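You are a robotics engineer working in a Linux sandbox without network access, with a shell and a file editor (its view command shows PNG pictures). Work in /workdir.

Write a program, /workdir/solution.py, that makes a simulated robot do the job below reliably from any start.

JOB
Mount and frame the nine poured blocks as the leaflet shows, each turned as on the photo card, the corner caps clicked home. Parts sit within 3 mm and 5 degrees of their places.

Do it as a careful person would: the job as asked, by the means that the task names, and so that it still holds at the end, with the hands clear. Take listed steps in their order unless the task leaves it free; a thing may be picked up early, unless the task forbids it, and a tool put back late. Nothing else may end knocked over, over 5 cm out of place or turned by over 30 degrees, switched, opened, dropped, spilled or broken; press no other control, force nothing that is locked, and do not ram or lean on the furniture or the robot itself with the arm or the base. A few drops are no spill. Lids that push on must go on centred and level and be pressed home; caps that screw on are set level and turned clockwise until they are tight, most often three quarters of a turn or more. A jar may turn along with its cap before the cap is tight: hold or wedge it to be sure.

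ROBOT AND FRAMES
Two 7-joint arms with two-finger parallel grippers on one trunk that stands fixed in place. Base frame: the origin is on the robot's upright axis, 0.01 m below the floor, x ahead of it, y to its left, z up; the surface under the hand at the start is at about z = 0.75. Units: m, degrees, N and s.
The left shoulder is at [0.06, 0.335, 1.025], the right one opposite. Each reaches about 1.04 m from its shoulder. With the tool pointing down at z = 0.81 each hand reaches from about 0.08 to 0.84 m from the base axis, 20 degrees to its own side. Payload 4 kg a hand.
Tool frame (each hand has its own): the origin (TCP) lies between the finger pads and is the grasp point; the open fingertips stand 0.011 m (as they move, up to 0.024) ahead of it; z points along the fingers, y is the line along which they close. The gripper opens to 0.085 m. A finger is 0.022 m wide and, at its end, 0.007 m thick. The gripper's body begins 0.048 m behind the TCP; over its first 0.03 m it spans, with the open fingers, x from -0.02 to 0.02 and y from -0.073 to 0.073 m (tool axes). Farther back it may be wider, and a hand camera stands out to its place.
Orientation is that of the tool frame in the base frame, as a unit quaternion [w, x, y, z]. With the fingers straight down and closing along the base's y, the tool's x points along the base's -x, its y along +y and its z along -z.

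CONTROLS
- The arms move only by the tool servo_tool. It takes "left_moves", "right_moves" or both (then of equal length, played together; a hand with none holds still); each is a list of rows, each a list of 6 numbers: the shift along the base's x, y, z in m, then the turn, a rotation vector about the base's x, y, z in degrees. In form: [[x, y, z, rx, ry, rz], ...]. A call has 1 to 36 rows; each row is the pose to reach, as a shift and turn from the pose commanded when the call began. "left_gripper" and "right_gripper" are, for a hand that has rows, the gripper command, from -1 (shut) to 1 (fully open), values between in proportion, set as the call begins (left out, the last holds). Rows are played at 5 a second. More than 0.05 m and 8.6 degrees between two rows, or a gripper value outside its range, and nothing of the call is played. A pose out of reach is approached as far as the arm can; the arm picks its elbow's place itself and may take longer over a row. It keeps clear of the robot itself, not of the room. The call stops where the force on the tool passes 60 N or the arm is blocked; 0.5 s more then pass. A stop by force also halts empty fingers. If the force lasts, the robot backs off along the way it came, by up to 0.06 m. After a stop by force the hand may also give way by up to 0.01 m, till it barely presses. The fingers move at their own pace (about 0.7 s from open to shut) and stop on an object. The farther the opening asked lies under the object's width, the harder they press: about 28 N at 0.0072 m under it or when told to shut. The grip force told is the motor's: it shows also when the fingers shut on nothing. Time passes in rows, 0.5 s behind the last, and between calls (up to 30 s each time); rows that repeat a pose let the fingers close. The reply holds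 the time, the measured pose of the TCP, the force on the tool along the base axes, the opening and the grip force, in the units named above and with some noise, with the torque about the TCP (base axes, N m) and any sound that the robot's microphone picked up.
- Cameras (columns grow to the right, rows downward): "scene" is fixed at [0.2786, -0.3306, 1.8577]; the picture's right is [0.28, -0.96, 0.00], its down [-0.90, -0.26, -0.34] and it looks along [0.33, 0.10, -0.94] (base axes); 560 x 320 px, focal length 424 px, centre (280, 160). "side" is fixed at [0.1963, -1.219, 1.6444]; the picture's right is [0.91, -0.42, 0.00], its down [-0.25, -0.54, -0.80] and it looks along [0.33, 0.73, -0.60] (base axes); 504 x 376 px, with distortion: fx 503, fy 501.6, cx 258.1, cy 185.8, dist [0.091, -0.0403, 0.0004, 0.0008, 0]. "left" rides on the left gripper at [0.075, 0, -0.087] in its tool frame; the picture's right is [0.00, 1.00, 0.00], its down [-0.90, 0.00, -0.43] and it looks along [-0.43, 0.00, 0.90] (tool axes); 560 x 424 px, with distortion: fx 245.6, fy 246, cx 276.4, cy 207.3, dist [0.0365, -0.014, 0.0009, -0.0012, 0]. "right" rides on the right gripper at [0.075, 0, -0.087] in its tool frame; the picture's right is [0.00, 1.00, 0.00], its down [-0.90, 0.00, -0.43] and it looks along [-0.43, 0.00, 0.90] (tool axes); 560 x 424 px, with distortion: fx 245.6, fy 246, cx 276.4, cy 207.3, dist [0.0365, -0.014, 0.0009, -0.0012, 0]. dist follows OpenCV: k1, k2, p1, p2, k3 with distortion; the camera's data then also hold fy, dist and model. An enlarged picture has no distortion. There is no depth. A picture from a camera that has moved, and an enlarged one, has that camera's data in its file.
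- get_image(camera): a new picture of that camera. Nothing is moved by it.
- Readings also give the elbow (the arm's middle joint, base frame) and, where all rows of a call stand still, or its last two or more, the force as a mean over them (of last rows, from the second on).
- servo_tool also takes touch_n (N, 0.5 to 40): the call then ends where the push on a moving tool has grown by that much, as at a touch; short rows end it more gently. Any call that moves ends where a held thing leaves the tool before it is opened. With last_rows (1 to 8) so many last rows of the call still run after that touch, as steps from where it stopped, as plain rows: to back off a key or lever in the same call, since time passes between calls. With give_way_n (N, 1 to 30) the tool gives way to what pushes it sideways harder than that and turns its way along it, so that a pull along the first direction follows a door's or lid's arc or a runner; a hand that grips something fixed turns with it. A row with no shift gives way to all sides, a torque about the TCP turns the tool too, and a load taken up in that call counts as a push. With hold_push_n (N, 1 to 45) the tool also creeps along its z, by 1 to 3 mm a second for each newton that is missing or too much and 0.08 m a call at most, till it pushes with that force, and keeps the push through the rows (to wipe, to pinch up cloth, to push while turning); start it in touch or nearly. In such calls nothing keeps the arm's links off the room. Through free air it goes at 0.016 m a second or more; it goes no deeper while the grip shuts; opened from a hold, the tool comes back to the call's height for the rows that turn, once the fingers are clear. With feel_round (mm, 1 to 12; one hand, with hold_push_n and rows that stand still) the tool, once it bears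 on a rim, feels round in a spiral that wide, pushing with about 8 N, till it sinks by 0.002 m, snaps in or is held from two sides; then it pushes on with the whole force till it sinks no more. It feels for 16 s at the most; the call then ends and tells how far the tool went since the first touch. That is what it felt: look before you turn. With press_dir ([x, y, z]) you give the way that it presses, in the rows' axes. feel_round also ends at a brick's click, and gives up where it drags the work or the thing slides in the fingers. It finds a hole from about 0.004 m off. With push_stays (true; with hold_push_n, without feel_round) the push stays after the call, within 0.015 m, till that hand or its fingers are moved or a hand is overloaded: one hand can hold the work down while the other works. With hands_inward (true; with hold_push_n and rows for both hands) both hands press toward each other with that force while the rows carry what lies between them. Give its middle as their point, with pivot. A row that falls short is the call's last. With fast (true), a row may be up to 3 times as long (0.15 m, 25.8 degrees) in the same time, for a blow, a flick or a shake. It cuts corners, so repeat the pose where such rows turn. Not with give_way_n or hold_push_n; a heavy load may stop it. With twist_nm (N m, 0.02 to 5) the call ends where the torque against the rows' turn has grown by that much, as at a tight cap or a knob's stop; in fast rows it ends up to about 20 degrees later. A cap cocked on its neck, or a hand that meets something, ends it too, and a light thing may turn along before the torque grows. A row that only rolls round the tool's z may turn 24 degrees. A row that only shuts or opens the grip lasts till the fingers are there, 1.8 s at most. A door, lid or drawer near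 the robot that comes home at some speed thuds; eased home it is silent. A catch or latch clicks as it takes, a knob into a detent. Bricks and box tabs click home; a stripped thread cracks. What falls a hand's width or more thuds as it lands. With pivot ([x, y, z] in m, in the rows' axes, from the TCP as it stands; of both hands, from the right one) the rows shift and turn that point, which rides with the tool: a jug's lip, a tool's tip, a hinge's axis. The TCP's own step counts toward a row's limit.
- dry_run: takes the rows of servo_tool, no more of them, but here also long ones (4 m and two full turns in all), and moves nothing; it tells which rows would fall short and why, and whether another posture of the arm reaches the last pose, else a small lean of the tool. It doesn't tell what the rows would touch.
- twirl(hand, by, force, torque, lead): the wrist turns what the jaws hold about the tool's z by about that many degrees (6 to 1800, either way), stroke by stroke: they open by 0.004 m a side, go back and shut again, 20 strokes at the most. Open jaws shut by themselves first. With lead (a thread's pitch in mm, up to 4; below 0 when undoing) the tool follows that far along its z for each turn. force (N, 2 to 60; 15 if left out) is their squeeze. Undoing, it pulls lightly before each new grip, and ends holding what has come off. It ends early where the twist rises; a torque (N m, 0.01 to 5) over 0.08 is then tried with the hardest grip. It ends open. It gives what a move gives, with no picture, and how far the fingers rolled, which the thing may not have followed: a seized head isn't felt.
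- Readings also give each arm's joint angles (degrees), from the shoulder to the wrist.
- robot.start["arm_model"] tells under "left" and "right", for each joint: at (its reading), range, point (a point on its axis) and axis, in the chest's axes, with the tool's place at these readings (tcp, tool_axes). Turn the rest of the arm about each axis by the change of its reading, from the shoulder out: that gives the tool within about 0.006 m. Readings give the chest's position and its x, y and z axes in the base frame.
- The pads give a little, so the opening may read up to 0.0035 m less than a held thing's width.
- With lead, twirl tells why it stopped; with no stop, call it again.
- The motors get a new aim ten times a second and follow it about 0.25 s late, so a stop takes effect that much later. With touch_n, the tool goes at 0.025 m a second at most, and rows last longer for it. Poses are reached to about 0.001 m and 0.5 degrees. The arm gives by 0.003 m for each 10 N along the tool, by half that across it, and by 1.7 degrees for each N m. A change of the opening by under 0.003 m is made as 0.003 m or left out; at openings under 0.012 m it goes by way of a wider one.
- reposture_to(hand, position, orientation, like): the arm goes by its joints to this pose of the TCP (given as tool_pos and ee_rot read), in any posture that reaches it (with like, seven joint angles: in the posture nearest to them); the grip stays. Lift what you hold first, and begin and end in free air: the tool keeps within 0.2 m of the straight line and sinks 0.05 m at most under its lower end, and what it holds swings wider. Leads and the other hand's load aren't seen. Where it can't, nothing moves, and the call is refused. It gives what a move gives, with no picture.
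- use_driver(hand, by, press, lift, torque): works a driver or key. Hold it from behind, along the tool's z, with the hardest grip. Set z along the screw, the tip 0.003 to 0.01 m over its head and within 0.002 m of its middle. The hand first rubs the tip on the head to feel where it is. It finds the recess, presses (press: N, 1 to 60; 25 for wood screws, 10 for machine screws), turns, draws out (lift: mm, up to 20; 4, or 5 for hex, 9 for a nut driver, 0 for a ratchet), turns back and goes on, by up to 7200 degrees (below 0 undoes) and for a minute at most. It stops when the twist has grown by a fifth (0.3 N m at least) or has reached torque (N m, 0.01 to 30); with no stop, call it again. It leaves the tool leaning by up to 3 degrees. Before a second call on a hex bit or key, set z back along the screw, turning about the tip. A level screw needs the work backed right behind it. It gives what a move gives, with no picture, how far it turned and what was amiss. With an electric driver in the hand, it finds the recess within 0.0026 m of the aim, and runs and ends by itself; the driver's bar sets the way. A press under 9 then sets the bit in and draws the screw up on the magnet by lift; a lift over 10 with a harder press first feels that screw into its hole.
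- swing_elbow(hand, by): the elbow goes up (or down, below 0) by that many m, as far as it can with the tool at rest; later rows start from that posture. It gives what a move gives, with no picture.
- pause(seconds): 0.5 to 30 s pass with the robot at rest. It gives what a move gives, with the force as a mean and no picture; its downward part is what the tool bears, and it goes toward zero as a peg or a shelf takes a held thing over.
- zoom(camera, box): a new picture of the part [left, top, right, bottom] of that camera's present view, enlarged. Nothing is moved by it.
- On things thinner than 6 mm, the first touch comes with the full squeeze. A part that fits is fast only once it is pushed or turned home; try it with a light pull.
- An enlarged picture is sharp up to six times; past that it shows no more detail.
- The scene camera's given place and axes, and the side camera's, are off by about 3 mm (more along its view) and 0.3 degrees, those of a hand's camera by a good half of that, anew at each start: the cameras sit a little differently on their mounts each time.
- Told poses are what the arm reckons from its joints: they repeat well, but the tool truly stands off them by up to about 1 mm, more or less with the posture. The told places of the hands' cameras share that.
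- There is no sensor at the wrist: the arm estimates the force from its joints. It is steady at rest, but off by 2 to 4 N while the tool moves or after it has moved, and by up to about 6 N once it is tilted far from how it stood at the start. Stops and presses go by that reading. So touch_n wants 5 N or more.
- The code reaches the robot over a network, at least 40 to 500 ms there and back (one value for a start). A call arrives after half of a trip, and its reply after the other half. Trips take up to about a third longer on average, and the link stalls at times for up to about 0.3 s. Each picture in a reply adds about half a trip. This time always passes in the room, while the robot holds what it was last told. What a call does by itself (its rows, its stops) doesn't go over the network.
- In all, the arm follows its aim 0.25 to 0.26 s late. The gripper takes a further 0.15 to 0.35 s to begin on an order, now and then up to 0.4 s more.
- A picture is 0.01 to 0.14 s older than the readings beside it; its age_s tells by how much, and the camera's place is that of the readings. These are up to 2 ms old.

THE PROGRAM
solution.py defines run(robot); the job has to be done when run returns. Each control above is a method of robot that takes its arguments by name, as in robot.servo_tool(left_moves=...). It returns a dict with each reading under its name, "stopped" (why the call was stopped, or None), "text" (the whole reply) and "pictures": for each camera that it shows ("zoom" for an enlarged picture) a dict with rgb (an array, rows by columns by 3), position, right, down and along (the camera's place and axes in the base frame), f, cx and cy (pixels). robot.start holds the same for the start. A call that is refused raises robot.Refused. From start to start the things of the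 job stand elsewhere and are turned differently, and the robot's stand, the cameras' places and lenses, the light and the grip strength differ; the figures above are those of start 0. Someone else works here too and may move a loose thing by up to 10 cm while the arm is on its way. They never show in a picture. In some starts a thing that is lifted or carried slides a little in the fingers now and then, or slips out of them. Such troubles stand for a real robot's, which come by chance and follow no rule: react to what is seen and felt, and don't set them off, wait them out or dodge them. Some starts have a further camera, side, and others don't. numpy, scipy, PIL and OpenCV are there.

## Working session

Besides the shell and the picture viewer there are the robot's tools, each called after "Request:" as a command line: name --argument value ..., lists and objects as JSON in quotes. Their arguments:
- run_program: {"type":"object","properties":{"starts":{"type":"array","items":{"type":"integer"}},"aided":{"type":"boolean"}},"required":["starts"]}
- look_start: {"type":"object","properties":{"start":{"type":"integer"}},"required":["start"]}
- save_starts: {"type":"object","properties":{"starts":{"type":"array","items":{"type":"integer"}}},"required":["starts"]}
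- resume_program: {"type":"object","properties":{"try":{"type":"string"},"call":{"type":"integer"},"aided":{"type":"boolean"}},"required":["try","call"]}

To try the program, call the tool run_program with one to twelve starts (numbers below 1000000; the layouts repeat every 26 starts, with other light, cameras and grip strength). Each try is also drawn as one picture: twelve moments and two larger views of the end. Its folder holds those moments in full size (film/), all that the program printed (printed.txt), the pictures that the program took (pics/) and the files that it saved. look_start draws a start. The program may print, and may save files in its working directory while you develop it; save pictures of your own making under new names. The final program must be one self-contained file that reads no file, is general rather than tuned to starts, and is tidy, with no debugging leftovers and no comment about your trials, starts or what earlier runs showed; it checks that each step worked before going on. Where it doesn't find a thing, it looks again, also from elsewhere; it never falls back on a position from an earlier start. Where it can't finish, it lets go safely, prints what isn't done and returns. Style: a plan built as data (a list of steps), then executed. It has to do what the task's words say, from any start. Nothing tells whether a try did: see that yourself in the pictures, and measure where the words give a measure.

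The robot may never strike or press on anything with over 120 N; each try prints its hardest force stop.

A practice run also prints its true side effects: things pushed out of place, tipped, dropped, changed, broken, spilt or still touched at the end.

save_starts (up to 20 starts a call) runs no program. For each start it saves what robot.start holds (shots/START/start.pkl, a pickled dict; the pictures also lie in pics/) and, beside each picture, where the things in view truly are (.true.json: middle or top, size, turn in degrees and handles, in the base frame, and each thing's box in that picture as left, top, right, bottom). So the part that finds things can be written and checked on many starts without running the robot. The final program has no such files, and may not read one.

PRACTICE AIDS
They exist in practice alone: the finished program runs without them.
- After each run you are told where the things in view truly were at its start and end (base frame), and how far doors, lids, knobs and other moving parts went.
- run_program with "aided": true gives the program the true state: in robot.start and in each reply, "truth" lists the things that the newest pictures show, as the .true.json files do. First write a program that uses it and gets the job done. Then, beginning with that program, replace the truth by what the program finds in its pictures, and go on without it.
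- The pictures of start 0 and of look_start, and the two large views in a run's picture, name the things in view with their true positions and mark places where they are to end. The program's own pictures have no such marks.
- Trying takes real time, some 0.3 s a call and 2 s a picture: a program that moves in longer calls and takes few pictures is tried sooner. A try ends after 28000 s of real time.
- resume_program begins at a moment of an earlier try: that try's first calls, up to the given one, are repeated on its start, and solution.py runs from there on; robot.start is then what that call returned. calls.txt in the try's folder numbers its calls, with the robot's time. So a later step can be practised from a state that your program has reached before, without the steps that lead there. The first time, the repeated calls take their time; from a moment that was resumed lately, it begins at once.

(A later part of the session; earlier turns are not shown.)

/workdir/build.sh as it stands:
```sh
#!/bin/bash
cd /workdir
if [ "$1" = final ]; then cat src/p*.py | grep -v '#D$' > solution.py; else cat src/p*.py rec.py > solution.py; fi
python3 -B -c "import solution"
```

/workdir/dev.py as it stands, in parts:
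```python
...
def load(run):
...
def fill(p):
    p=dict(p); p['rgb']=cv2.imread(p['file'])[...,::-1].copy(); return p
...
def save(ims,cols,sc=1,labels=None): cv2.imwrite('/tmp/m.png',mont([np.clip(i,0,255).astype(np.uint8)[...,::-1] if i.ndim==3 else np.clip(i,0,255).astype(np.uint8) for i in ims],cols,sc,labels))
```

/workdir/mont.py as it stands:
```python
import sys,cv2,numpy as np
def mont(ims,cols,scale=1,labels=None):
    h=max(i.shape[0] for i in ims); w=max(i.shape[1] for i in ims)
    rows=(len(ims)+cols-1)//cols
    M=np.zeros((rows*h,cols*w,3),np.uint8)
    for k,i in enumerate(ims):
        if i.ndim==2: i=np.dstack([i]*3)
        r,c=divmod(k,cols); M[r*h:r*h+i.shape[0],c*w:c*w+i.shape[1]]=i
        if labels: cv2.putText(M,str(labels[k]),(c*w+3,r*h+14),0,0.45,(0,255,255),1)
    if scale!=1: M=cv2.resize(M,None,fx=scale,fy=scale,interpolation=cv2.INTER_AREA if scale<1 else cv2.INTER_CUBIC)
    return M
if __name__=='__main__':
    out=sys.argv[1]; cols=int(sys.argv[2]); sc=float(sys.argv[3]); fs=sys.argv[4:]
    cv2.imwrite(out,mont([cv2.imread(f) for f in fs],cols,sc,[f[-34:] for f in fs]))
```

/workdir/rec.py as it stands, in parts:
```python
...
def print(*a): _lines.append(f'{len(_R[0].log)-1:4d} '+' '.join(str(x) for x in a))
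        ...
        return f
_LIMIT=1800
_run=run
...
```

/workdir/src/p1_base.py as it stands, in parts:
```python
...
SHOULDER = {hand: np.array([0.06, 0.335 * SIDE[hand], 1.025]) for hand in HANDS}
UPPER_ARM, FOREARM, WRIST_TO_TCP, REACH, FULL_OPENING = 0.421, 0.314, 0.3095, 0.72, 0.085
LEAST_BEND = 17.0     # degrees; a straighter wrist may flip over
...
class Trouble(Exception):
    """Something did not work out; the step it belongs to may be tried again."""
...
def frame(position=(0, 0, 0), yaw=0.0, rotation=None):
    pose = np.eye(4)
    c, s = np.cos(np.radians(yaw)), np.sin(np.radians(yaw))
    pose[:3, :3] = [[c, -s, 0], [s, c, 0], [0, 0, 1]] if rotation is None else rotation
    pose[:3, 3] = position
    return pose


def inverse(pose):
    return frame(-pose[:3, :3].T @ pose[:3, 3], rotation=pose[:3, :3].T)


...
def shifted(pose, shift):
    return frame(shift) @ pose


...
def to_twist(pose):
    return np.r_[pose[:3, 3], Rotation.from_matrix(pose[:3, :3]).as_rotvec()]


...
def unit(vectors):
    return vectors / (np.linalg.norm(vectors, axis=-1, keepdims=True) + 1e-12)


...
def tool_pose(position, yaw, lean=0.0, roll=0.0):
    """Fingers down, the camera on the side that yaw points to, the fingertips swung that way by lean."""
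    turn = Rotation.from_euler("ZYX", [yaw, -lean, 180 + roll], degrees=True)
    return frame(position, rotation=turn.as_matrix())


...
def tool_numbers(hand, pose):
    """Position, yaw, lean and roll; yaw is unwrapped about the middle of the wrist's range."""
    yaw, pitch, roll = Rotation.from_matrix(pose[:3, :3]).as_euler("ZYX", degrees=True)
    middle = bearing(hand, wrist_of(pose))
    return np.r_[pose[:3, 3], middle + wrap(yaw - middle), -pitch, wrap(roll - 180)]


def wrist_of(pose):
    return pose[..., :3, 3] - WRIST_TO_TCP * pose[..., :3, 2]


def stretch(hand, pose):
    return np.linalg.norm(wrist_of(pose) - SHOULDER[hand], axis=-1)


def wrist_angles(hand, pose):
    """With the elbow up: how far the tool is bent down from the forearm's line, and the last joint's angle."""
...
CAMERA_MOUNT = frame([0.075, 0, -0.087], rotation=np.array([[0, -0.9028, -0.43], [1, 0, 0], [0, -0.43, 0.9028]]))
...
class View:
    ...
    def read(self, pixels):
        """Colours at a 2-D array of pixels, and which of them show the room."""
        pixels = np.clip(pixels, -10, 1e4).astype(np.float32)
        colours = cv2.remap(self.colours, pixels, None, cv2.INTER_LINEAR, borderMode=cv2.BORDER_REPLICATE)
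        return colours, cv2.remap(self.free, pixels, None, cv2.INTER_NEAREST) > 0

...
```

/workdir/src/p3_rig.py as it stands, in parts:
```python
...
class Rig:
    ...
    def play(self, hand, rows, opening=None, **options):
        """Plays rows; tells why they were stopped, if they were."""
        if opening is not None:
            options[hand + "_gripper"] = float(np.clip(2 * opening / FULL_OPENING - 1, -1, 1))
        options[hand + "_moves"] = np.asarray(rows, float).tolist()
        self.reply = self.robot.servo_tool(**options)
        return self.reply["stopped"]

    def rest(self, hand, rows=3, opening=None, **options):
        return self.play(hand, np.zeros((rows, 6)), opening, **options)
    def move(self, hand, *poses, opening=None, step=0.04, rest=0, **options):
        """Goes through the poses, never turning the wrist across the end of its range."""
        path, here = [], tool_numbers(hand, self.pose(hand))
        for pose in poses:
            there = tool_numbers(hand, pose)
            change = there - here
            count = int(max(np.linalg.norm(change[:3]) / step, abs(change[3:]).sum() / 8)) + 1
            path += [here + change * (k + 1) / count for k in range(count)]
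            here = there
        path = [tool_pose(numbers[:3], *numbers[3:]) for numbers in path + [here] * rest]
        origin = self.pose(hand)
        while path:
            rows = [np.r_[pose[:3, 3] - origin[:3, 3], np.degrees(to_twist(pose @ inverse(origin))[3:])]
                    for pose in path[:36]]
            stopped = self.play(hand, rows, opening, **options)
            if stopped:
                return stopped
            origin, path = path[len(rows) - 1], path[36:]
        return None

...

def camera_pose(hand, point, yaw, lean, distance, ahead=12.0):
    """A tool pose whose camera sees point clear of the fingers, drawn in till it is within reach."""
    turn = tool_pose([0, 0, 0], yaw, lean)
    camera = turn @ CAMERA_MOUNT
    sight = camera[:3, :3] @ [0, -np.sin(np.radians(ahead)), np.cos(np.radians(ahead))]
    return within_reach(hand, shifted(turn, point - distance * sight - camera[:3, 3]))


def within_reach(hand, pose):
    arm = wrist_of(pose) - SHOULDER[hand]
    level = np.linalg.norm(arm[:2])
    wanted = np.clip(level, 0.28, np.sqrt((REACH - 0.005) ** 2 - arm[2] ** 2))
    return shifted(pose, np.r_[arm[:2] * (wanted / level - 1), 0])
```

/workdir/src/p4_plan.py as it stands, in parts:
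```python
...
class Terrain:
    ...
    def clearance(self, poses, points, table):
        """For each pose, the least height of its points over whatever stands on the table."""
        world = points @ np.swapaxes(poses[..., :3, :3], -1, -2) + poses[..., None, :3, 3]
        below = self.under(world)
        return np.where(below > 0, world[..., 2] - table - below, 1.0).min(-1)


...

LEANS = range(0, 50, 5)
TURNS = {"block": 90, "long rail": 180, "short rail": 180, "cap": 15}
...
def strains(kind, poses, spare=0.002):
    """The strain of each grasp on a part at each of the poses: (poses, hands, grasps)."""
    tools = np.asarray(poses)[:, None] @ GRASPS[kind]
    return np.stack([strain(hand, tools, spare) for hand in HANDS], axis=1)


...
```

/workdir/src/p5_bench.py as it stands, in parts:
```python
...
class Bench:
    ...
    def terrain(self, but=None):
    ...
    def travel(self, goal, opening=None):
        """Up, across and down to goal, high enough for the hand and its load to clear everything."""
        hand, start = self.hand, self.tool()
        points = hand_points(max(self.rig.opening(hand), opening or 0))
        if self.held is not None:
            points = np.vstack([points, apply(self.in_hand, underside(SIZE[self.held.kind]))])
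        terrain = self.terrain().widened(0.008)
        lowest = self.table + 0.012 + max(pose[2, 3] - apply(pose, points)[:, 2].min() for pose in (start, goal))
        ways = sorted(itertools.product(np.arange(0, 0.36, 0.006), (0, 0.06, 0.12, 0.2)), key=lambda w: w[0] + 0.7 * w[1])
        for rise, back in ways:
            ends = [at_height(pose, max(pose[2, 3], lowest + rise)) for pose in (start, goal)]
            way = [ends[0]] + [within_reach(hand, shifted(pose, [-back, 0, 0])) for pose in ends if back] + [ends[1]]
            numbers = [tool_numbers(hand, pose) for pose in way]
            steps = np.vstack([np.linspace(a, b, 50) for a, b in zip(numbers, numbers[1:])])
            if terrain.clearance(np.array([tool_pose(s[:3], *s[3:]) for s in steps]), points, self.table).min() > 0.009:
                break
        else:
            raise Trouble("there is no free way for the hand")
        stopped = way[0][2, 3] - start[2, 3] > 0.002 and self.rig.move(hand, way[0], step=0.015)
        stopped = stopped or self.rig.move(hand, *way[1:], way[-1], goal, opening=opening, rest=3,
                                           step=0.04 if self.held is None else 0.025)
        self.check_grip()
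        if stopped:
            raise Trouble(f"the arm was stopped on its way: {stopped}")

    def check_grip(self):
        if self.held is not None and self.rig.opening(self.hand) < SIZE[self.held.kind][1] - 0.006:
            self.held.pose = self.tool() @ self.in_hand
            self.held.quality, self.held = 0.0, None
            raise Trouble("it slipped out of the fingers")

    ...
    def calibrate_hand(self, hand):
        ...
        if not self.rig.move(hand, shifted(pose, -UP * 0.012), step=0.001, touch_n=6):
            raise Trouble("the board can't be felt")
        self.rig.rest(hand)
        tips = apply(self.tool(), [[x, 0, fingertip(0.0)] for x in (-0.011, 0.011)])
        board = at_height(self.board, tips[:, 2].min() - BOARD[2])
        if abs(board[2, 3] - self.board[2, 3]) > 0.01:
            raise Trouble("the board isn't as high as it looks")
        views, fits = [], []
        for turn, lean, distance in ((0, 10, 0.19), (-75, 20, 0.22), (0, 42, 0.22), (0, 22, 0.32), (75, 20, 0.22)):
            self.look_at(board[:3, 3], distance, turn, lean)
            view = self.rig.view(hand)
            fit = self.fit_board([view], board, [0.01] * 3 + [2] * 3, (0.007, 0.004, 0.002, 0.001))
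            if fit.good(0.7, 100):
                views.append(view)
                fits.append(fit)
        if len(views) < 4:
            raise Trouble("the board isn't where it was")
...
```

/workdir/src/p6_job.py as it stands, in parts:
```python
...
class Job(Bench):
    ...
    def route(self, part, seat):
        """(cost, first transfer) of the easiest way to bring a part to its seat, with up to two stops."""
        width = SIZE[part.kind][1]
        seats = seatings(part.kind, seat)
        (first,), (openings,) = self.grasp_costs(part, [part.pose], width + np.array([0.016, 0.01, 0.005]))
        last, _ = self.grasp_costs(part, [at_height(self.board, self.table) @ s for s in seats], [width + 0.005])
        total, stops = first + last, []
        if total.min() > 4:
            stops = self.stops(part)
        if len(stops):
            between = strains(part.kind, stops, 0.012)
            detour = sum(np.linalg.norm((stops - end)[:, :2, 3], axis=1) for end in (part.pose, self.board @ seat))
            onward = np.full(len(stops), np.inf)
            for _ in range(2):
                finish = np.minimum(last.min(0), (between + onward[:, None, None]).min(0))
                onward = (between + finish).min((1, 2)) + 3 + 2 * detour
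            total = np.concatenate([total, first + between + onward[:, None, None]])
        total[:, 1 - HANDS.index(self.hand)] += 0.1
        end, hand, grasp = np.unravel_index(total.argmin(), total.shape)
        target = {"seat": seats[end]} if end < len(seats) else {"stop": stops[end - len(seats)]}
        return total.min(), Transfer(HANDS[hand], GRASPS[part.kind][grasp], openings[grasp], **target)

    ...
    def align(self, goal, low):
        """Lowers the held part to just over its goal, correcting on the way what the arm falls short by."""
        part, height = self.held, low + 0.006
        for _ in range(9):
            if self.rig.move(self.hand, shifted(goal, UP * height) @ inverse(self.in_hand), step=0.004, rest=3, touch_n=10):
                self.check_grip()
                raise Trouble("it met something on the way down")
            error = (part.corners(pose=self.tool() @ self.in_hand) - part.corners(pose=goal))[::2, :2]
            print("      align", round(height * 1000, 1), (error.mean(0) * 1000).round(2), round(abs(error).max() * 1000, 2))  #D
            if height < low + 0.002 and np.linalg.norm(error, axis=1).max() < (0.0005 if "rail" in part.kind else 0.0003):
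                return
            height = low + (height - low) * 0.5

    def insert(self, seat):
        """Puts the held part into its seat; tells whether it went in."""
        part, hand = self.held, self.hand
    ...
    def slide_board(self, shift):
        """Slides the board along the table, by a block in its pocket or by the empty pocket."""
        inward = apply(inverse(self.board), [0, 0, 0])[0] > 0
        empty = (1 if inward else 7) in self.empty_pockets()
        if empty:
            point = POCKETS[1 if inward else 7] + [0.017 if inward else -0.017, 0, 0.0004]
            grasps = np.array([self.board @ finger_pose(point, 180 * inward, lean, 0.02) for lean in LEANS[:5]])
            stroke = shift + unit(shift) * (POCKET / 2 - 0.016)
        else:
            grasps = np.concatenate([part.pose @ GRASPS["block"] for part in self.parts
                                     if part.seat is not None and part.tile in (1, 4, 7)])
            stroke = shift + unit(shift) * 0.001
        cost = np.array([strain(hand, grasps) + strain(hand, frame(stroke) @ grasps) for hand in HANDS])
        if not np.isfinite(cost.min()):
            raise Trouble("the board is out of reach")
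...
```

```bash
cd /workdir && python3 - <<'E'
p='src/p3_rig.py'; s=open(p).read()
s=s[:s.index('def camera_pose')]+'''def camera_pose(hand, point, yaw, lean, distance, ahead=12.0):
    """A tool pose whose camera sees point clear of the fingers, leaning less or drawn in if need be."""
    for lean in np.arange(lean, -26, -3):
        turn = tool_pose([0, 0, 0], yaw, lean)
        camera = turn @ CAMERA_MOUNT
        sight = camera[:3, :3] @ [0, -np.sin(np.radians(ahead)), np.cos(np.radians(ahead))]
        pose = shifted(turn, point - distance * sight - camera[:3, 3])
        if wrist_angles(hand, pose)[0] > LEAST_BEND + 3:
            break
    return within_reach(hand, pose)


def within_reach(hand, pose):
    """The pose, moved toward or away from the shoulder till the arm can take it."""
    outward = unit((wrist_of(pose) - SHOULDER[hand]) * [1, 1, 0])
    shifts = np.array(sorted(np.arange(-100, 101) * 0.003, key=abs))
    poses = np.tile(pose, (len(shifts), 1, 1))
    poses[:, :3, 3] += shifts[:, None] * outward
    fine = ((stretch(hand, poses) < REACH) & (wrist_angles(hand, poses)[0] > LEAST_BEND)
            & ((wrist_of(poses) - SHOULDER[hand]) @ outward > 0.27))
    return poses[fine.argmax()]


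def between(hand, poses, step, turn=8.0):
    """Evenly spaced poses through the given ones, never turning the wrist across the end of its range."""
    numbers, path = [tool_numbers(hand, pose) for pose in poses], []
    for here, there in zip(numbers, numbers[1:]):
        count = int(max(np.linalg.norm((there - here)[:3]) / step, abs((there - here)[3:]).sum() / turn)) + 1
        path += [tool_pose(row[:3], *row[3:]) for row in np.linspace(here, there, count + 1)[1:]]
    return path


'''
a=s.index('        """Goes through the poses, never'); b=s.index('        origin = self.pose(hand)\n        while path')
s=s[:a]+'''        """Goes through the poses; tells why it was stopped, if it was."""
        path = between(hand, [self.pose(hand), *poses], step)
        path += path[-1:] * rest
'''+s[b:]
s=s.replace('''        return self.reply["stopped"]

    def rest''','''        short = [name for name in self.reply if name.startswith(hand + " hand out of reach")]
        return self.reply["stopped"] or (short[0] if short else None)

    def rest''')
open(p,'w').write(s)
p='src/p5_bench.py'; s=open(p).read()
a=s.index('            way = [ends[0]] + [within'); b=s.index('        self.check_grip()\n        if stopped:')
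s=s[:a]+'''            corners = [ends[0]] + [shifted(pose, [-back, 0, 0]) for pose in ends if back] + [ends[1]]
            way = [within_reach(hand, pose) for pose in ends[:1] + between(hand, corners, 0.012, 2.5)]
            if terrain.clearance(np.array(way), points, self.table).min() > 0.009:
                break
        else:
            raise Trouble("there is no free way for the hand")
        stopped = way[0][2, 3] - start[2, 3] > 0.002 and self.rig.move(hand, way[0], step=0.015)
        stopped = stopped or self.rig.move(hand, *way[::3 if self.held is None else 2], way[-1], way[-1], goal,
                                           opening=opening, rest=3, step=0.04 if self.held is None else 0.025)
'''+s[b:]
s=s.replace("((0, 10, 0.19), (-75, 20, 0.22), (0, 42, 0.22), (0, 22, 0.32), (75, 20, 0.22))","((-75, 20, 0.22), (0, 0, 0.19), (0, 22, 0.32), (75, 15, 0.21), (90, 38, 0.23))")
open(p,'w').write(s)
p='src/p4_plan.py'; s=open(p).read()
s=s.replace("LEANS = range(0, 50, 5)","LEANS = range(-20, 50, 5)")
open(p,'w').write(s)
p='src/p6_job.py'; s=open(p).read()
s=s.replace("for lean in LEANS[:5]]","for lean in range(0, 25, 5)]").replace("between = strains(","midway = strains(").replace("(between + ","(midway + ").replace("first + between","first + midway")
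s=s.replace('''            height = low + (height - low) * 0.5
''','''            height = low + (height - low) * 0.5
        if abs(error).max() > 0.0015:
            raise Trouble("the arm doesn't get there")
''')
open(p,'w').write(s)
E
sed -i 's/_LIMIT=1800/_LIMIT=800/' rec.py; grep -n "_LIMIT=" rec.py; ./build.sh
```

```text
24:_LIMIT=800
```

Request:
run_program --starts '[9]' --aided true

```text
start 9: the program ran to its end; ended at 866 s after 432 calls; force stops 0; side effects: none; picture: runs/008_start9/film.png
truly, at the start (base frame, m): backing board middle [0.659, -0.142, 0.755], turned -92.0 degrees; purple poured block middle [0.425, -0.317, 0.746], turned 170.0 degrees; pink poured block middle [0.665, -0.38, 0.746], turned -140.0 degrees; red poured block middle [0.584, -0.307, 0.746], turned -70.0 degrees; blue poured block middle [0.685, -0.615, 0.746], turned 122.0 degrees; white poured block middle [0.57, -0.583, 0.746], turned 39.0 degrees; orange poured block middle [0.506, -0.404, 0.746], turned 123.0 degrees; teal poured block middle [0.664, -0.303, 0.746], turned -155.0 degrees; green poured block middle [0.69, -0.506, 0.746], turned -46.0 degrees; yellow poured block middle [0.781, -0.363, 0.746], turned -2.0 degrees; long frame rail middle [0.659, 0.0, 0.744], turned -3.0 degrees; short frame rail middle [0.638, 0.047, 0.744], turned -7.0 degrees; long frame rail middle [0.66, 0.116, 0.744], turned -1.0 degrees; short frame rail middle [0.613, 0.202, 0.744], turned -176.0 degrees; corner cap middle [0.908, 0.243, 0.743], turned -85.0 degrees; corner cap middle [0.68, 0.339, 0.743], turned -32.0 degrees
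truly, at the end (base frame, m): backing board middle [0.659, -0.142, 0.755], turned -92.0 degrees; purple poured block middle [0.711, -0.082, 0.757], turned -92.0 degrees; pink poured block middle [0.71, -0.144, 0.757], turned -92.0 degrees; red poured block middle [0.708, -0.206, 0.757], turned -92.0 degrees; blue poured block middle [0.65, -0.079, 0.757], turned -92.0 degrees; white poured block middle [0.45, -0.149, 0.746], turned -75.0 degrees; orange poured block middle [0.506, -0.404, 0.746], turned 123.0 degrees; teal poured block middle [0.664, -0.303, 0.746], turned -155.0 degrees; green poured block middle [0.69, -0.506, 0.746], turned -46.0 degrees; yellow poured block middle [0.781, -0.363, 0.746], turned -2.0 degrees; long frame rail middle [0.659, 0.0, 0.744], turned -3.0 degrees; short frame rail middle [0.638, 0.047, 0.744], turned -7.0 degrees; long frame rail middle [0.66, 0.116, 0.744], turned -1.0 degrees; short frame rail middle [0.613, 0.202, 0.744], turned -176.0 degrees; corner cap middle [0.908, 0.243, 0.743], turned -85.0 degrees; corner cap middle [0.68, 0.339, 0.743], turned -32.0 degrees
 124 top middle block: it doesn't sit right
 243 middle middle block: it can't be made out in the fingers
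 262 middle middle block: it can't be made out in the fingers
 272 middle middle block: it isn't where it was
 289 middle middle block: it can't be made out in the fingers
 308 middle middle block: it can't be made out in the fingers
 349 middle middle block: it can't be made out in the fingers
 368 middle middle block: it can't be made out in the fingers
 387 middle middle block: it can't be made out in the fingers
 406 middle middle block: it can't be made out in the fingers
 425 middle middle block: it can't be made out in the fingers
 432 Not done: middle middle block; middle right block; bottom left block; bottom middle block; bottom right block; left rail; right rail; top rail; bottom rail; top left cap; top right cap; bottom left cap; bottom right cap; put the board back
```

```bash
cd /workdir && sed -n 1,125p runs/008_start9/log.txt | cut -c1-190
```

```text
   0 unfold the arms 0.0
   3 find the board, the card and the parts 19.4
  27 calibrate the left camera 90.8
  42 calibrate the right camera 125.8
  58 bring the board within reach 168.3
  58 top left block 168.3
  58   route 0.8 right [  0.426  -0.317   0.761 -10.201  -0.01    0.   ] 0.061 seat
  60    confirm 0.95 135 [ 0.7 -1.6 -1.7  0.9  0.8  0.1]
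  64    grip 0.0451 23.0 [ 0.3  0.5  0.1  4.3 -5.6  1.7]
  68    board 0.98 350 [ 0.   0.4 -0.2 -0.   0.1  0.3]
  69    held [(0.97, 86, [-0.2, 0.2, 0.8, -0.1, 2.3, 2.2]), (0.96, 85, [-0.2, 0.8, 1.4, 32.2, 5.0, 0.3])] True
  71       align 10.5 [0.33 0.61] 0.67
  72       align 7.5 [ 0.23 -0.39] 0.46
  73       align 6.0 [ 0.34 -0.49] 0.62
  74       align 5.2 [-0.07  0.61] 0.67
  75       align 4.9 [-0.07 -0.19] 0.23
  76    held [(0.99, 88, [-0.1, 0.3, -0.4, 1.9, 4.1, -1.4]), (0.8, 74, [-0.7, 0.6, -0.5, -93.9, 11.6, -11.8])] True
  77       align 10.5 [-0.08  0.23] 0.23
  78       align 7.5 [0.06 0.21] 0.21
  79       align 6.0 [-0.2  -0.17] 0.24
  80       align 5.2 [0.6  0.23] 0.63
  81       align 4.9 [-0.34 -0.39] 0.4
  82       align 4.7 [-0.14 -0.59] 0.6
  83       align 4.6 [-0.    1.13] 1.17
  84       align 4.5 [0.16 0.37] 0.41
  85       align 4.5 [-0.44 -0.49] 0.5
  86    held [(0.58, 53, [0.2, -0.0, 0.2, 17.2, -4.6, 9.2]), (0.99, 88, [0.6, -0.5, -0.0, 102.4, -5.6, 8.6])] True
  87       align 10.5 [ 0.4  -0.19] 0.41
  88       align 7.5 [0.1  0.01] 0.11
  89       align 6.0 [0.  0.1] 0.21
  90    held [(0.99, 88, [-0.4, 0.4, 0.3, 1.1, 2.4, -0.6]), (0.78, 73, [-0.2, 0.6, -0.0, -153.3, 5.6, -6.9])] True
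  91    down -0.6 False [-1.8 -1.8  3.5]
  94    sits 0.92 131 [ 0.3 -0.1 -1.7 70.1 -5.1 12.9]
  94 top middle block 226.6
  94   route 0.1 right [  0.666  -0.379   0.761 -50.154   0.126  -0.003] 0.061 seat
  96    confirm 1.0 142 [ 0.1 -1.2 -1.3  1.3 -0.6 -6.5]
 100    grip 0.0451 19.1 [-0.5  0.6  0.3  3.1  2.  -2.5]
 104    board 0.87 294 [ 0.3 -0.3 -0.1 -0.2  0.   0.6]
 105    held [(1.0, 91, [-0.1, 0.0, 0.1, -0.1, 9.3, -5.4]), (0.8, 72, [-0.2, 0.2, 1.9, 19.3, 98.3, -11.4])] True
 107       align 10.5 [-0.08  0.86] 0.9
 108       align 7.5 [ 0.72 -0.4 ] 0.8
 109       align 6.0 [-0.37  0.26] 0.46
 110       align 5.2 [-0.48  0.1 ] 0.63
 111       align 4.9 [ 0.82 -0.44] 0.86
 112       align 4.7 [-0.48  0.06] 0.55
 113       align 4.6 [0.42 0.46] 0.61
 114       align 4.5 [-0.28 -1.29] 1.36
 115       align 4.5 [0.27 0.56] 0.6
 116    held [(0.82, 74, [0.1, -0.3, 0.7, -0.2, 3.4, 0.9]), (0.99, 88, [0.7, -0.3, -0.9, -16.1, -123.7, 6.4])] True
 117       align 10.5 [-0.33  0.23] 0.35
 118       align 7.5 [ 0.05 -0.37] 0.39
 119       align 6.0 [-0.05 -0.27] 0.29
 120    held [(1.0, 89, [-0.1, 0.4, 0.1, 0.4, 14.5, -0.2]), (1.0, 89, [0.0, 0.3, 0.2, -3.2, 3.4, 2.0])] False
 121    down 1.5 False [-4.1 -1.5  5. ]
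 124    sits 0.81 115 [ -0.5   0.4  -2.  -16.  -90.6  10.5]
 124 top middle block: it doesn't sit right
 124 top middle block 274.6
 124   route 1.4 right [ 0.707 -0.143  0.774 -1.58   5.185 -0.945] 0.055 seat
 126    confirm 0.86 122 [ 0.9 -0.1  0.7  1.2  5.7 -4.3]
 130    grip 0.0448 19.5 [-1.6  0.2  4.6 -0.4 -7.4  2.5]
 134    board 0.88 297 [-0.5  0.6  0.1 -0.1 -0.   3.2]
 135    held [(0.78, 72, [0.8, 0.1, 0.9, 3.1, 4.1, 7.3]), (1.0, 94, [-0.5, 0.5, -0.7, 8.5, 71.8, 4.2])] True
 137       align 10.5 [0.14 0.49] 0.55
 138       align 7.5 [-0.56  0.09] 0.61
 139       align 6.0 [ 0.84 -0.12] 0.97
 140       align 5.2 [-0.36  0.29] 0.41
 141       align 4.9 [-0.16 -0.71] 0.76
 142       align 4.7 [0.17 0.51] 0.6
 143       align 4.6 [-0.63  0.21] 0.72
 144       align 4.5 [ 0.74 -0.83] 0.99
 145       align 4.5 [-0.33  0.01] 0.42
 146    held [(0.97, 92, [-0.3, -0.1, 0.2, 2.0, 4.8, -2.9]), (0.93, 88, [-0.2, -0.1, 0.1, 0.4, -8.8, -1.6])] False
 147    down -1.6 False [-3.   0.   3.5]
 150    sits 0.77 109 [ -0.1  -0.2  -2.1  -1.2 -21.5   0.1]
 150 top right block 312.0
 150   route 0.0 right [ 0.585 -0.306  0.761 20.186  0.085 -0.066] 0.061 seat
 152    confirm 0.68 97 [-1.4 -0.2 -0.8  1.4  2.4  2.9]
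 156    grip 0.0448 23.7 [-0.1  0.2 -0.3  1.9  1.4 -3.5]
 160    board 0.83 236 [-0.2 -0.3 -0.1 -0.  -0.  -0. ]
 161    held [(0.99, 87, [-1.0, 0.1, -0.3, 4.8, -3.8, -4.2]), (0.82, 73, [-1.4, -0.1, 1.0, -5.3, 94.9, 0.8])] True
 163       align 10.5 [-0.5  0.6] 0.69
 164       align 7.5 [ 0.05 -0.19] 0.25
 165       align 6.0 [-0.  -0.1] 0.24
 166    held [(0.8, 71, [0.2, -0.2, -0.4, -8.8, -16.0, 15.7]), (0.94, 84, [0.4, 0.1, -0.2, 7.2, -50.9, -0.8])] True
 167       align 10.5 [-0.39 -0.04] 0.47
 168       align 7.5 [0.26 0.65] 0.68
 169       align 6.0 [ 0.56 -0.45] 0.59
 170       align 5.2 [-0.59  0.56] 0.75
 171       align 4.9 [-0.29 -0.25] 0.32
 172       align 4.7 [0.51 0.16] 0.54
 173       align 4.6 [-0.09 -0.35] 0.38
 174       align 4.5 [-0.39 -0.25] 0.42
 175       align 4.5 [0.61 0.15] 0.64
 176    held [(0.9, 82, [-0.4, 0.3, -0.8, 4.0, -8.3, -0.3]), (0.88, 78, [0.2, 0.2, -0.6, -5.1, -64.6, -0.2])] True
 177       align 10.5 [-0.4   0.16] 0.51
 178       align 7.5 [-0.05  0.05] 0.12
 179       align 6.0 [0.05 0.15] 0.22
 180    held [(0.88, 77, [0.3, 0.2, -0.2, 8.0, 4.8, -3.1]), (1.0, 88, [0.4, 0.1, -0.3, 1.8, -14.7, -0.5])] True
 181    down 1.7 True [-1.8  1.1  0.6]
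 185    board 0.86 234 [ 0.   0.2 -0.2 -0.  -0.  -0.3]
 186    held [(0.92, 81, [-0.3, 0.0, 0.1, 5.5, 11.9, -5.5]), (0.92, 82, [-0.6, 0.0, -0.2, 6.1, 20.0, -4.8])] False
 188       align 10.5 [0.06 0.26] 0.27
 189       align 7.5 [0.2  0.28] 0.29
 190       align 6.0 [0.4  0.18] 0.41
 191       align 5.2 [-0.3  -0.19] 0.31
 192       align 4.9 [0.36 0.22] 0.37
 193       align 4.7 [0.2  0.08] 0.21
 194    held [(0.89, 78, [-0.0, 0.1, 0.0, 4.9, 8.9, -0.9]), (0.93, 83, [0.1, 0.0, 0.0, 0.1, -4.4, 1.6])] False
 195    down -1.0 False [-4.8 -0.5  2.9]
 198    sits 0.93 132 [  0.4  -0.2  -1.6   0.9 -33.2   0.8]
 198 middle left block 379.6
 198   route 0.1 right [  0.685  -0.614   0.762 -58.593   5.194  -0.115] 0.061 seat
 200    confirm 0.75 107 [ 0.7 -0.3 -1.9 -4.2 -0.8  4.9]
 204    grip 0.0448 19.5 [-0.3  0.2  0.7  1.4 -0.6 -0.9]
 208    board 0.9 286 [-0.1  0.2  0.1  0.  -0.   0.6]
 209    held [(1.0, 91, [-0.2, 0.3, 1.1, 0.7, 1.7, 0.2]), (1.0, 91, [-0.2, 0.2, 0.9, 2.4, 1.3, 0.5])] False
 211       align 10.5 [ 0.07 -0.11] 0.12
 212       align 7.5 [-0.18  0.31] 0.36
 213       align 6.0 [ 0.27 -0.01] 0.28
 214    held [(0.7, 64, [0.0, -0.1, 0.4, 0.2, 2.9, 0.9]), (0.98, 88, [0.1, 0.0, -0.0, 38.4, 0.0, 2.8])] True
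 215       align 10.5 [-0.01 -0.06] 0.13
 216       align 7.5 [-0.18 -0.01] 0.28
 217       align 6.0 [-0.11 -0.26] 0.36
 218       align 5.2 [ 0.12 -0.21] 0.31
 219       align 4.9 [-0.21  0.64] 0.71
```

```bash
cd /workdir && cat > show.py <<'E'
from dev import *
import sys
run=sys.argv[1]; calls=[int(c) for c in sys.argv[2:]]
log=load(run); ims=[];lab=[]
for c in calls:
    for k,p in log[c][2]['pictures'].items(): ims.append(cv2.resize(fill(p)['rgb'],(560,424),interpolation=cv2.INTER_AREA)); lab.append(str(c))
save(ims,min(3,len(ims)),1 if len(ims)<5 else 0.8,lab)
E
python3 show.py runs/008_start9 124 242 243 262 272 289 240 241
```

```text
(no output)
```

View /tmp/m.png

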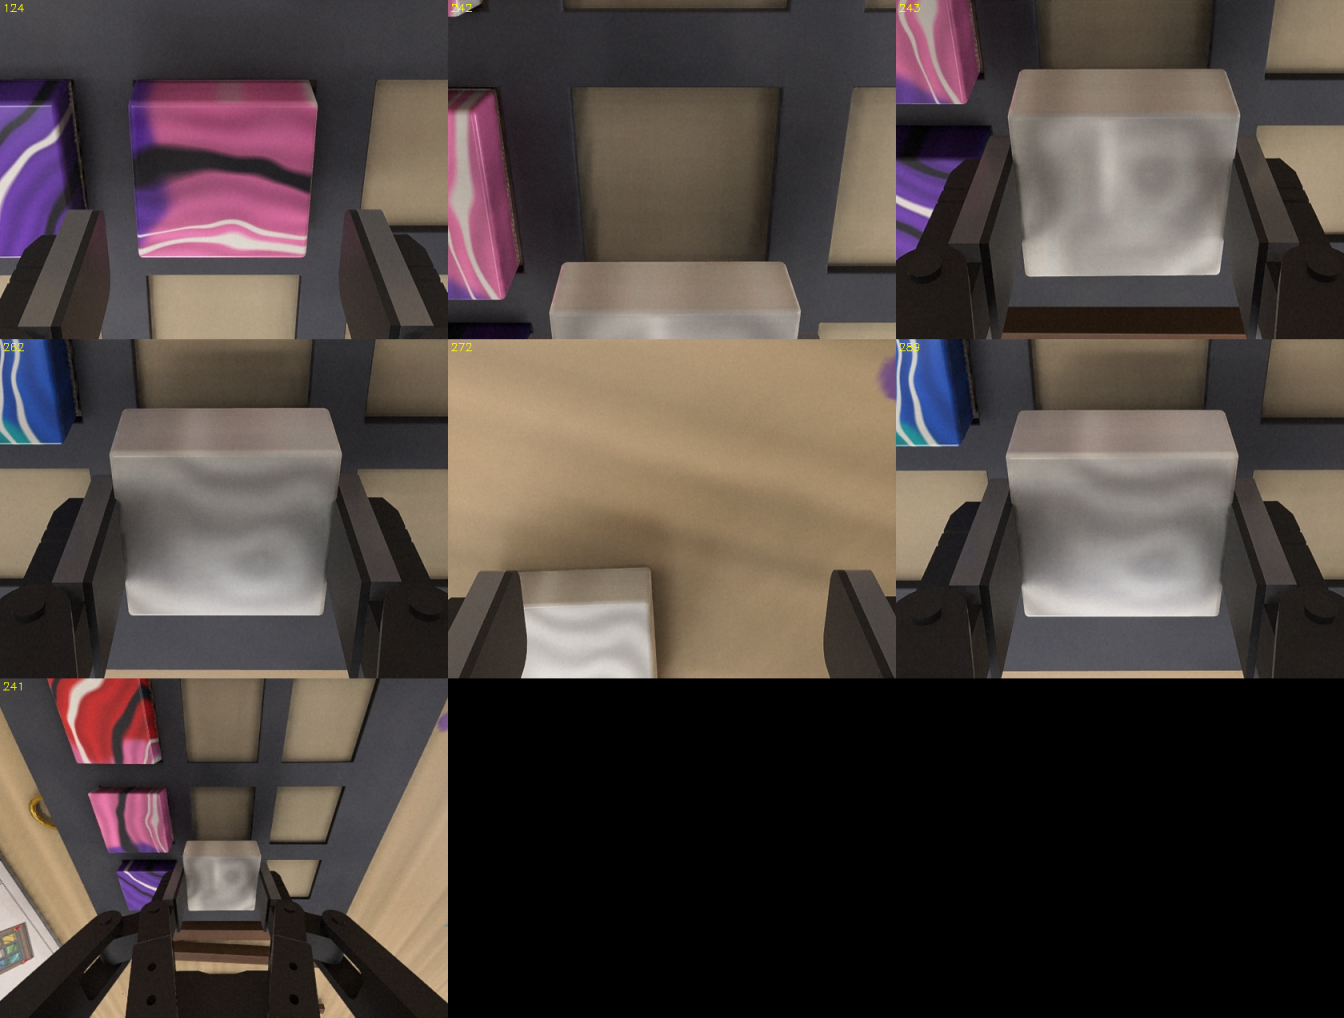

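```bash
cd /workdir && cat > t2.py <<'E'
from dev import *
import sys
log=load(sys.argv[1]); h='right'
def pose(o):
    w,x,y,z=o[h+'_ee_rot']; return frame(o[h+'_tool_pos'],rotation=Rotation.from_quat([x,y,z,w]).as_matrix())
cmd=None
for i,(n,a,o) in enumerate(log):
    if isinstance(o,str) or 'left_tool_pos' not in o: continue
    if n=='reposture_to' and a['hand']==h: cmd=tool_pose(a['position'],0)
    if h+'_moves' not in a: continue
    r=np.array(a[h+'_moves'][-1]); P=pose(o)
    cmd=frame(cmd[:3,3]+r[:3],rotation=Rotation.from_rotvec(r[3:],degrees=True).as_matrix()@cmd[:3,:3])
    if int(sys.argv[2])<=i<int(sys.argv[3]): print(i,len(a[h+'_moves']),(r[:3]*1000).round(1),'off',((P-cmd)[:3,3]*1000).round(1),np.degrees(to_twist(P@inverse(cmd))[3:]).round(2),a.get('touch_n'),bool(o['stopped']),o['time_s'],o[h+'_wrist_force'])
    if o['stopped']: cmd=P
E
python3 t2.py runs/008_start9 40 135
```

```text
44 23 [ 214.4  473.4 -254. ] off [-0.4  0.7 -0.1] [-0.29  0.05 -0.17] None False 138.0 [-2.2, -1.1, 0.6]
45 4 [  0.1  -0.3 -18.1] off [-0.4  0.6 -0. ] [-0.28  0.21 -0.  ] 8 False 139.4 [-3.0, -0.9, 0.2]
46 25 [  0.    0.1 -24. ] off [ 0.1  0.8 12.1] [-0.28  0.37  0.16] 6 True 143.5 [-1.4, -0.5, 0.9]
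47 3 [0. 0. 0.] off [0. 0. 0.] [-0.   -0.16  0.  ] None False 144.8 [-1.4, -0.6, 0.7]
48 1 [ 0.   0.  11.2] off [-0.9 -0.5 -0.4] [ 0.16 -0.17 -0.16] None False 145.7 [-0.6, -1.0, -1.3]
49 29 [68.3  0.1 61.7] off [-0.4 -0.3 -0.6] [-0.34 -0.33  0.1 ] None False 152.2 [-1.4, -0.8, 1.4]
51 20 [  6.3 -64.8 -13.3] off [-0.6 -0.2 -0.3] [-0.1  -0.35 -0.09] None False 157.2 [-1.2, -2.3, -0.5]
53 10 [-50.8 -16.9 109.7] off [-0.6 -0.6 -0.2] [ 0.02 -0.28 -0.07] None False 160.3 [-1.0, -1.5, -0.2]
55 18 [  83.2  -28.7 -101.4] off [-0.5 -0.7 -0.4] [ 0.41 -0.31 -0.12] None False 164.9 [-0.2, -0.2, 1.0]
57 12 [ 28.4 -40.4 -11.7] off [-0.2 -0.5  0.3] [ 0.05 -0.11 -0.19] None False 168.3 [-0.4, 0.5, 0.6]
59 28 [-253.9  -79.3  -23.3] off [-0.7 -0.4  0.1] [-0.   -0.23  0.03] None False 175.7 [-1.9, -1.0, -0.3]
61 3 [ -1.2  -0.5 -24.5] off [-0.5 -0.3 -0.4] [-0.13  0.17  0.13] None False 177.3 [-3.0, 0.0, 0.0]
62 6 [ -0.1  -0.2 -18.4] off [-0.5 -0.7 -0.1] [ 0.04 -0.03 -0.23] 10 False 179.2 [-1.9, 0.4, 0.4]
63 2 [-0.   0.4 -3.3] off [-0.7 -0.2 -0.2] [-0.26 -0.3  -0.14] 10 False 180.2 [-1.5, 0.1, 0.1]
64 7 [0. 0. 0.] off [-0.6 -0.2  0. ] [-0.26 -0.3  -0.14] None False 182.7 [-1.5, 0.0, 0.2]
65 4 [ 0.   0.  49.8] off [-0.8 -0.7  1.1] [-0.27 -0.41 -0.14] None False 184.2 [-1.8, -0.8, -0.7]
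66 27 [287.1 204.   -7.2] off [-0.4 -0.7 -0.1] [ 0.2  -0.28 -0.3 ] None False 190.3 [-2.2, 0.8, -0.5]
70 3 [ 0.9 30.8  0. ] off [-0.8 -0.6  0. ] [ 0.03 -0.27 -0.12] None False 192.4 [-2.7, -0.5, -0.9]
71 8 [  0.5  -0.1 -20. ] off [-0.5 -0.  -0.3] [ 0.02 -0.25  0.04] 10 False 194.7 [-1.8, 1.7, -1.4]
72 4 [-0.3 -0.6 -2.7] off [-0.2 -0.4 -0.2] [ 0.01 -0.24  0.2 ] 10 False 196.2 [-0.7, 1.3, -1.6]
73 4 [-0.2  0.4 -1.6] off [ 0.1 -0.9  0.3] [ 0.   -0.23 -0.12] 10 False 197.6 [-1.2, 1.3, -0.9]
74 4 [-0.3  0.5 -1.2] off [ 0.  -0.3  0.2] [-0.   -0.21  0.05] 10 False 199.1 [-1.9, 0.9, -1.2]
75 4 [ 0.1 -0.6 -0.3] off [-0.  -0.5 -0.3] [-0.01 -0.2   0.13] 10 False 200.6 [-1.7, 0.9, -2.2]
77 5 [ 0.4 -2.9  6.4] off [ 0.  -0.3 -0.1] [0.2  0.01 0.11] 10 False 202.5 [-2.3, 1.0, -1.7]
78 4 [-0.  -0.1 -3.2] off [ 0.  -0.  -0.2] [-0.08 -0.08  0.1 ] 10 False 204.1 [-1.2, -0.2, -0.8]
79 4 [-0.  -0.3 -1.4] off [-0.2 -0.3  0.1] [ 0.14 -0.02  0.02] 10 False 205.6 [-1.7, -0.7, -1.2]
80 4 [ 0.2  0.3 -1. ] off [ 0.5 -0.1  0. ] [ 0.36  0.04 -0.07] 10 False 207.1 [-1.8, -1.1, -1.5]
81 4 [-0.6 -0.1 -0.3] off [ 0.1 -0.4  0.5] [ 0.08 -0.05 -0.08] 10 False 208.5 [-2.0, -1.2, -1.2]
82 4 [ 0.4  0.3 -0.7] off [-0.1 -0.9  0. ] [-0.2  -0.15 -0.09] 10 False 210.0 [-1.9, -1.4, -1.4]
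83 4 [0.2 0.5 0.4] off [-0.1  0.2 -0.1] [ 0.02 -0.09 -0.18] 10 False 211.4 [-2.2, -1.5, -0.2]
84 4 [-0.  -1.   0.1] off [ 0.1  0.4 -0.2] [ 0.32  0.05 -0.26] 10 False 212.9 [-2.1, -0.9, -0.6]
85 4 [-0.2 -0.2  0.1] off [-0.3  0.  -0.3] [ 0.04 -0.04 -0.27] 10 False 214.4 [-1.7, -0.3, -0.8]
87 5 [0.1 3.6 6.2] off [ 0.1 -0.2 -0.1] [ 0.2  -0.06 -0.3 ] 10 False 216.3 [-1.5, -0.4, -1.3]
88 4 [-0.4  0.3 -3.1] off [ 0.2 -0.3  0.4] [ 0.36 -0.06 -0.33] 10 False 217.8 [-1.2, 0.0, -0.9]
89 4 [-0.1  0.1 -2. ] off [ 0.1 -0.1 -0.1] [ 0.27 -0.28 -0.04] 10 False 219.3 [-0.9, -0.6, -0.8]
91 10 [ 0.   0.  -8.5] off [-0.  -0.3  2.3] [ 0.35 -0.2  -0.04] 7 False 222.3 [-1.8, -1.8, 3.5]
92 6 [0. 0. 0.] off [-0.4 -0.   1.2] [ 0.44  0.04 -0.05] None False 224.4 [-1.6, -0.4, 3.2]
93 8 [ 0.  0. 40.] off [ 0.1 -0.   0.7] [ 0.44 -0.12 -0.05] None False 226.6 [-2.4, 0.3, -0.9]
95 26 [ -46.7 -297.1   -3.8] off [ 0.6  0.  -0.5] [-0.26 -0.02 -0.31] None False 233.2 [-1.0, 0.1, 0.8]
97 3 [ -1.5  -1.  -23.1] off [-0.3 -0.4  0. ] [-0.13  0.25 -0.2 ] None False 234.8 [-2.1, -1.2, -1.1]
98 6 [  0.9   0.5 -19.5] off [-0.3  0.1 -0.2] [-0.19 -0.16  0.01] 10 False 236.7 [-3.1, 1.3, -0.2]
99 2 [-0.1 -0.5 -2.8] off [-0.2  0.5 -0.6] [-0.53 -0.06  0.23] 10 False 237.8 [-3.2, 0.2, 0.0]
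100 7 [0. 0. 0.] off [0.5 0.1 0.1] [-0.22  0.05 -0.13] None False 240.2 [-3.5, 0.7, -0.4]
101 2 [ 0.   0.  25.4] off [0.  0.1 0.9] [-0.17 -0.11 -0.03] None False 241.3 [-2.7, -0.5, -1.6]
102 17 [ 15.5 237.1  17.1] off [-0.   0.3  0.2] [-0.26 -0.07 -0.41] None False 245.4 [-1.3, 0.0, 0.8]
106 3 [27.9 -1.3  0. ] off [-0.2 -0.5  0.1] [-0.15  0.03 -0.35] None False 247.5 [-0.9, -0.6, -0.6]
107 9 [  0.2   0.8 -20.7] off [-0.3  0.2  0.4] [ 0.02  0.03 -0.26] 10 False 250.0 [-2.2, -0.3, -0.4]
108 4 [ 0.1 -0.8 -3.3] off [ 0.4  0.  -0.2] [-0.38 -0.2  -0.08] 10 False 251.5 [-3.1, 0.0, 0.4]
109 4 [-0.6  0.2 -0.9] off [-0.   0.2  0.3] [-0.21 -0.2   0.12] 10 False 252.9 [-2.0, 0.3, -0.4]
110 4 [ 0.4 -0.2 -1.2] off [-0.5  0.3  0.6] [-0.12 -0.2  -0.25] 10 False 254.4 [-1.4, 0.7, -0.4]
111 4 [ 0.5 -0.1 -0.7] off [ 0.3 -0.2  0.6] [ 0.06 -0.21 -0.16] 10 False 255.8 [-2.0, 0.5, -0.8]
112 4 [-0.8  0.5 -0.1] off [-0.2 -0.1  0.6] [-0.23 -0.43  0.02] 10 False 257.3 [-1.8, 0.4, -0.6]
113 4 [ 0.6 -0.2 -0.1] off [0.2 0.3 0.3] [-0.03 -0.44 -0.35] 10 False 258.8 [-1.8, 0.8, -0.6]
114 4 [-0.4 -0.4  0.2] off [ 0.1 -0.9  0.1] [-0.2   0.02 -0.17] 10 False 260.2 [-1.9, 0.6, -0.6]
115 4 [0.1 1.2 0.1] off [ 0.4 -0.4 -0.1] [-0.02  0.14 -0.08] 10 False 261.7 [-2.5, -0.5, -0.5]
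117 5 [ 2.2 -0.7  7.3] off [-0.1 -0.3  0.2] [ 0.1  -0.28 -0.11] 10 False 263.7 [-1.3, -0.4, -0.4]
118 4 [ 0.5 -0.2 -3.3] off [-0.  -0.6 -0.2] [-0.   -0.24 -0.15] 10 False 265.1 [-1.1, -0.3, 0.1]
119 4 [-0.1  0.3 -1. ] off [-0.1 -0.8 -0.2] [-0.1  -0.2  -0.18] 10 False 266.6 [-0.8, -0.7, -0.5]
121 11 [ 0.   0.  -9.1] off [-0.2  0.1  4.4] [-0.1  -0.43 -0.06] 7 False 269.8 [-4.1, -1.5, 5.0]
122 6 [0. 0. 0.] off [-0.2  0.1  4.1] [-0.1  -0.2  -0.18] None False 272.3 [-1.0, -0.7, -0.5]
123 8 [ 0.  0. 40.] off [ 0.5 -0.3  0.6] [-0.1  -0.2  -0.18] None False 274.6 [-2.5, -1.6, -0.8]
125 8 [-4.2  0.5  5.9] off [-0.2 -0.2  0.1] [-0.1  -0.08 -0.06] None False 277.9 [-2.5, -0.1, -1.1]
127 3 [  1.7  -0.3 -21.8] off [-0.  -1.1 -0.3] [-0.31 -0.15 -0.15] None False 279.5 [-2.4, 0.1, 0.3]
128 6 [ -0.1   0.9 -18.6] off [ 0.5 -0.6  2.6] [ 0.16 -0.12 -0.21] 10 False 281.4 [-3.5, -0.5, 3.3]
129 3 [-0.5 -0.5 -5.9] off [1.2 0.3 8.3] [ 0.74 -0.44 -0.15] 10 False 282.6 [-5.3, -1.3, 10.8]
130 7 [0. 0. 0.] off [ 1.7 -0.4  7.3] [ 0.16 -0.55 -0.06] None False 285.1 [-5.2, -1.3, 9.8]
131 2 [ 0.   0.  15.6] off [-0.3 -0.5 -0.1] [-0.06 -0.2  -0.07] None False 286.2 [-3.0, -1.4, -2.0]
132 8 [-26.    0.3  23.1] off [ 0.4 -0.3  0.2] [-0.18 -0.23  0.09] None False 288.5 [-2.9, 0.6, 0.5]
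```

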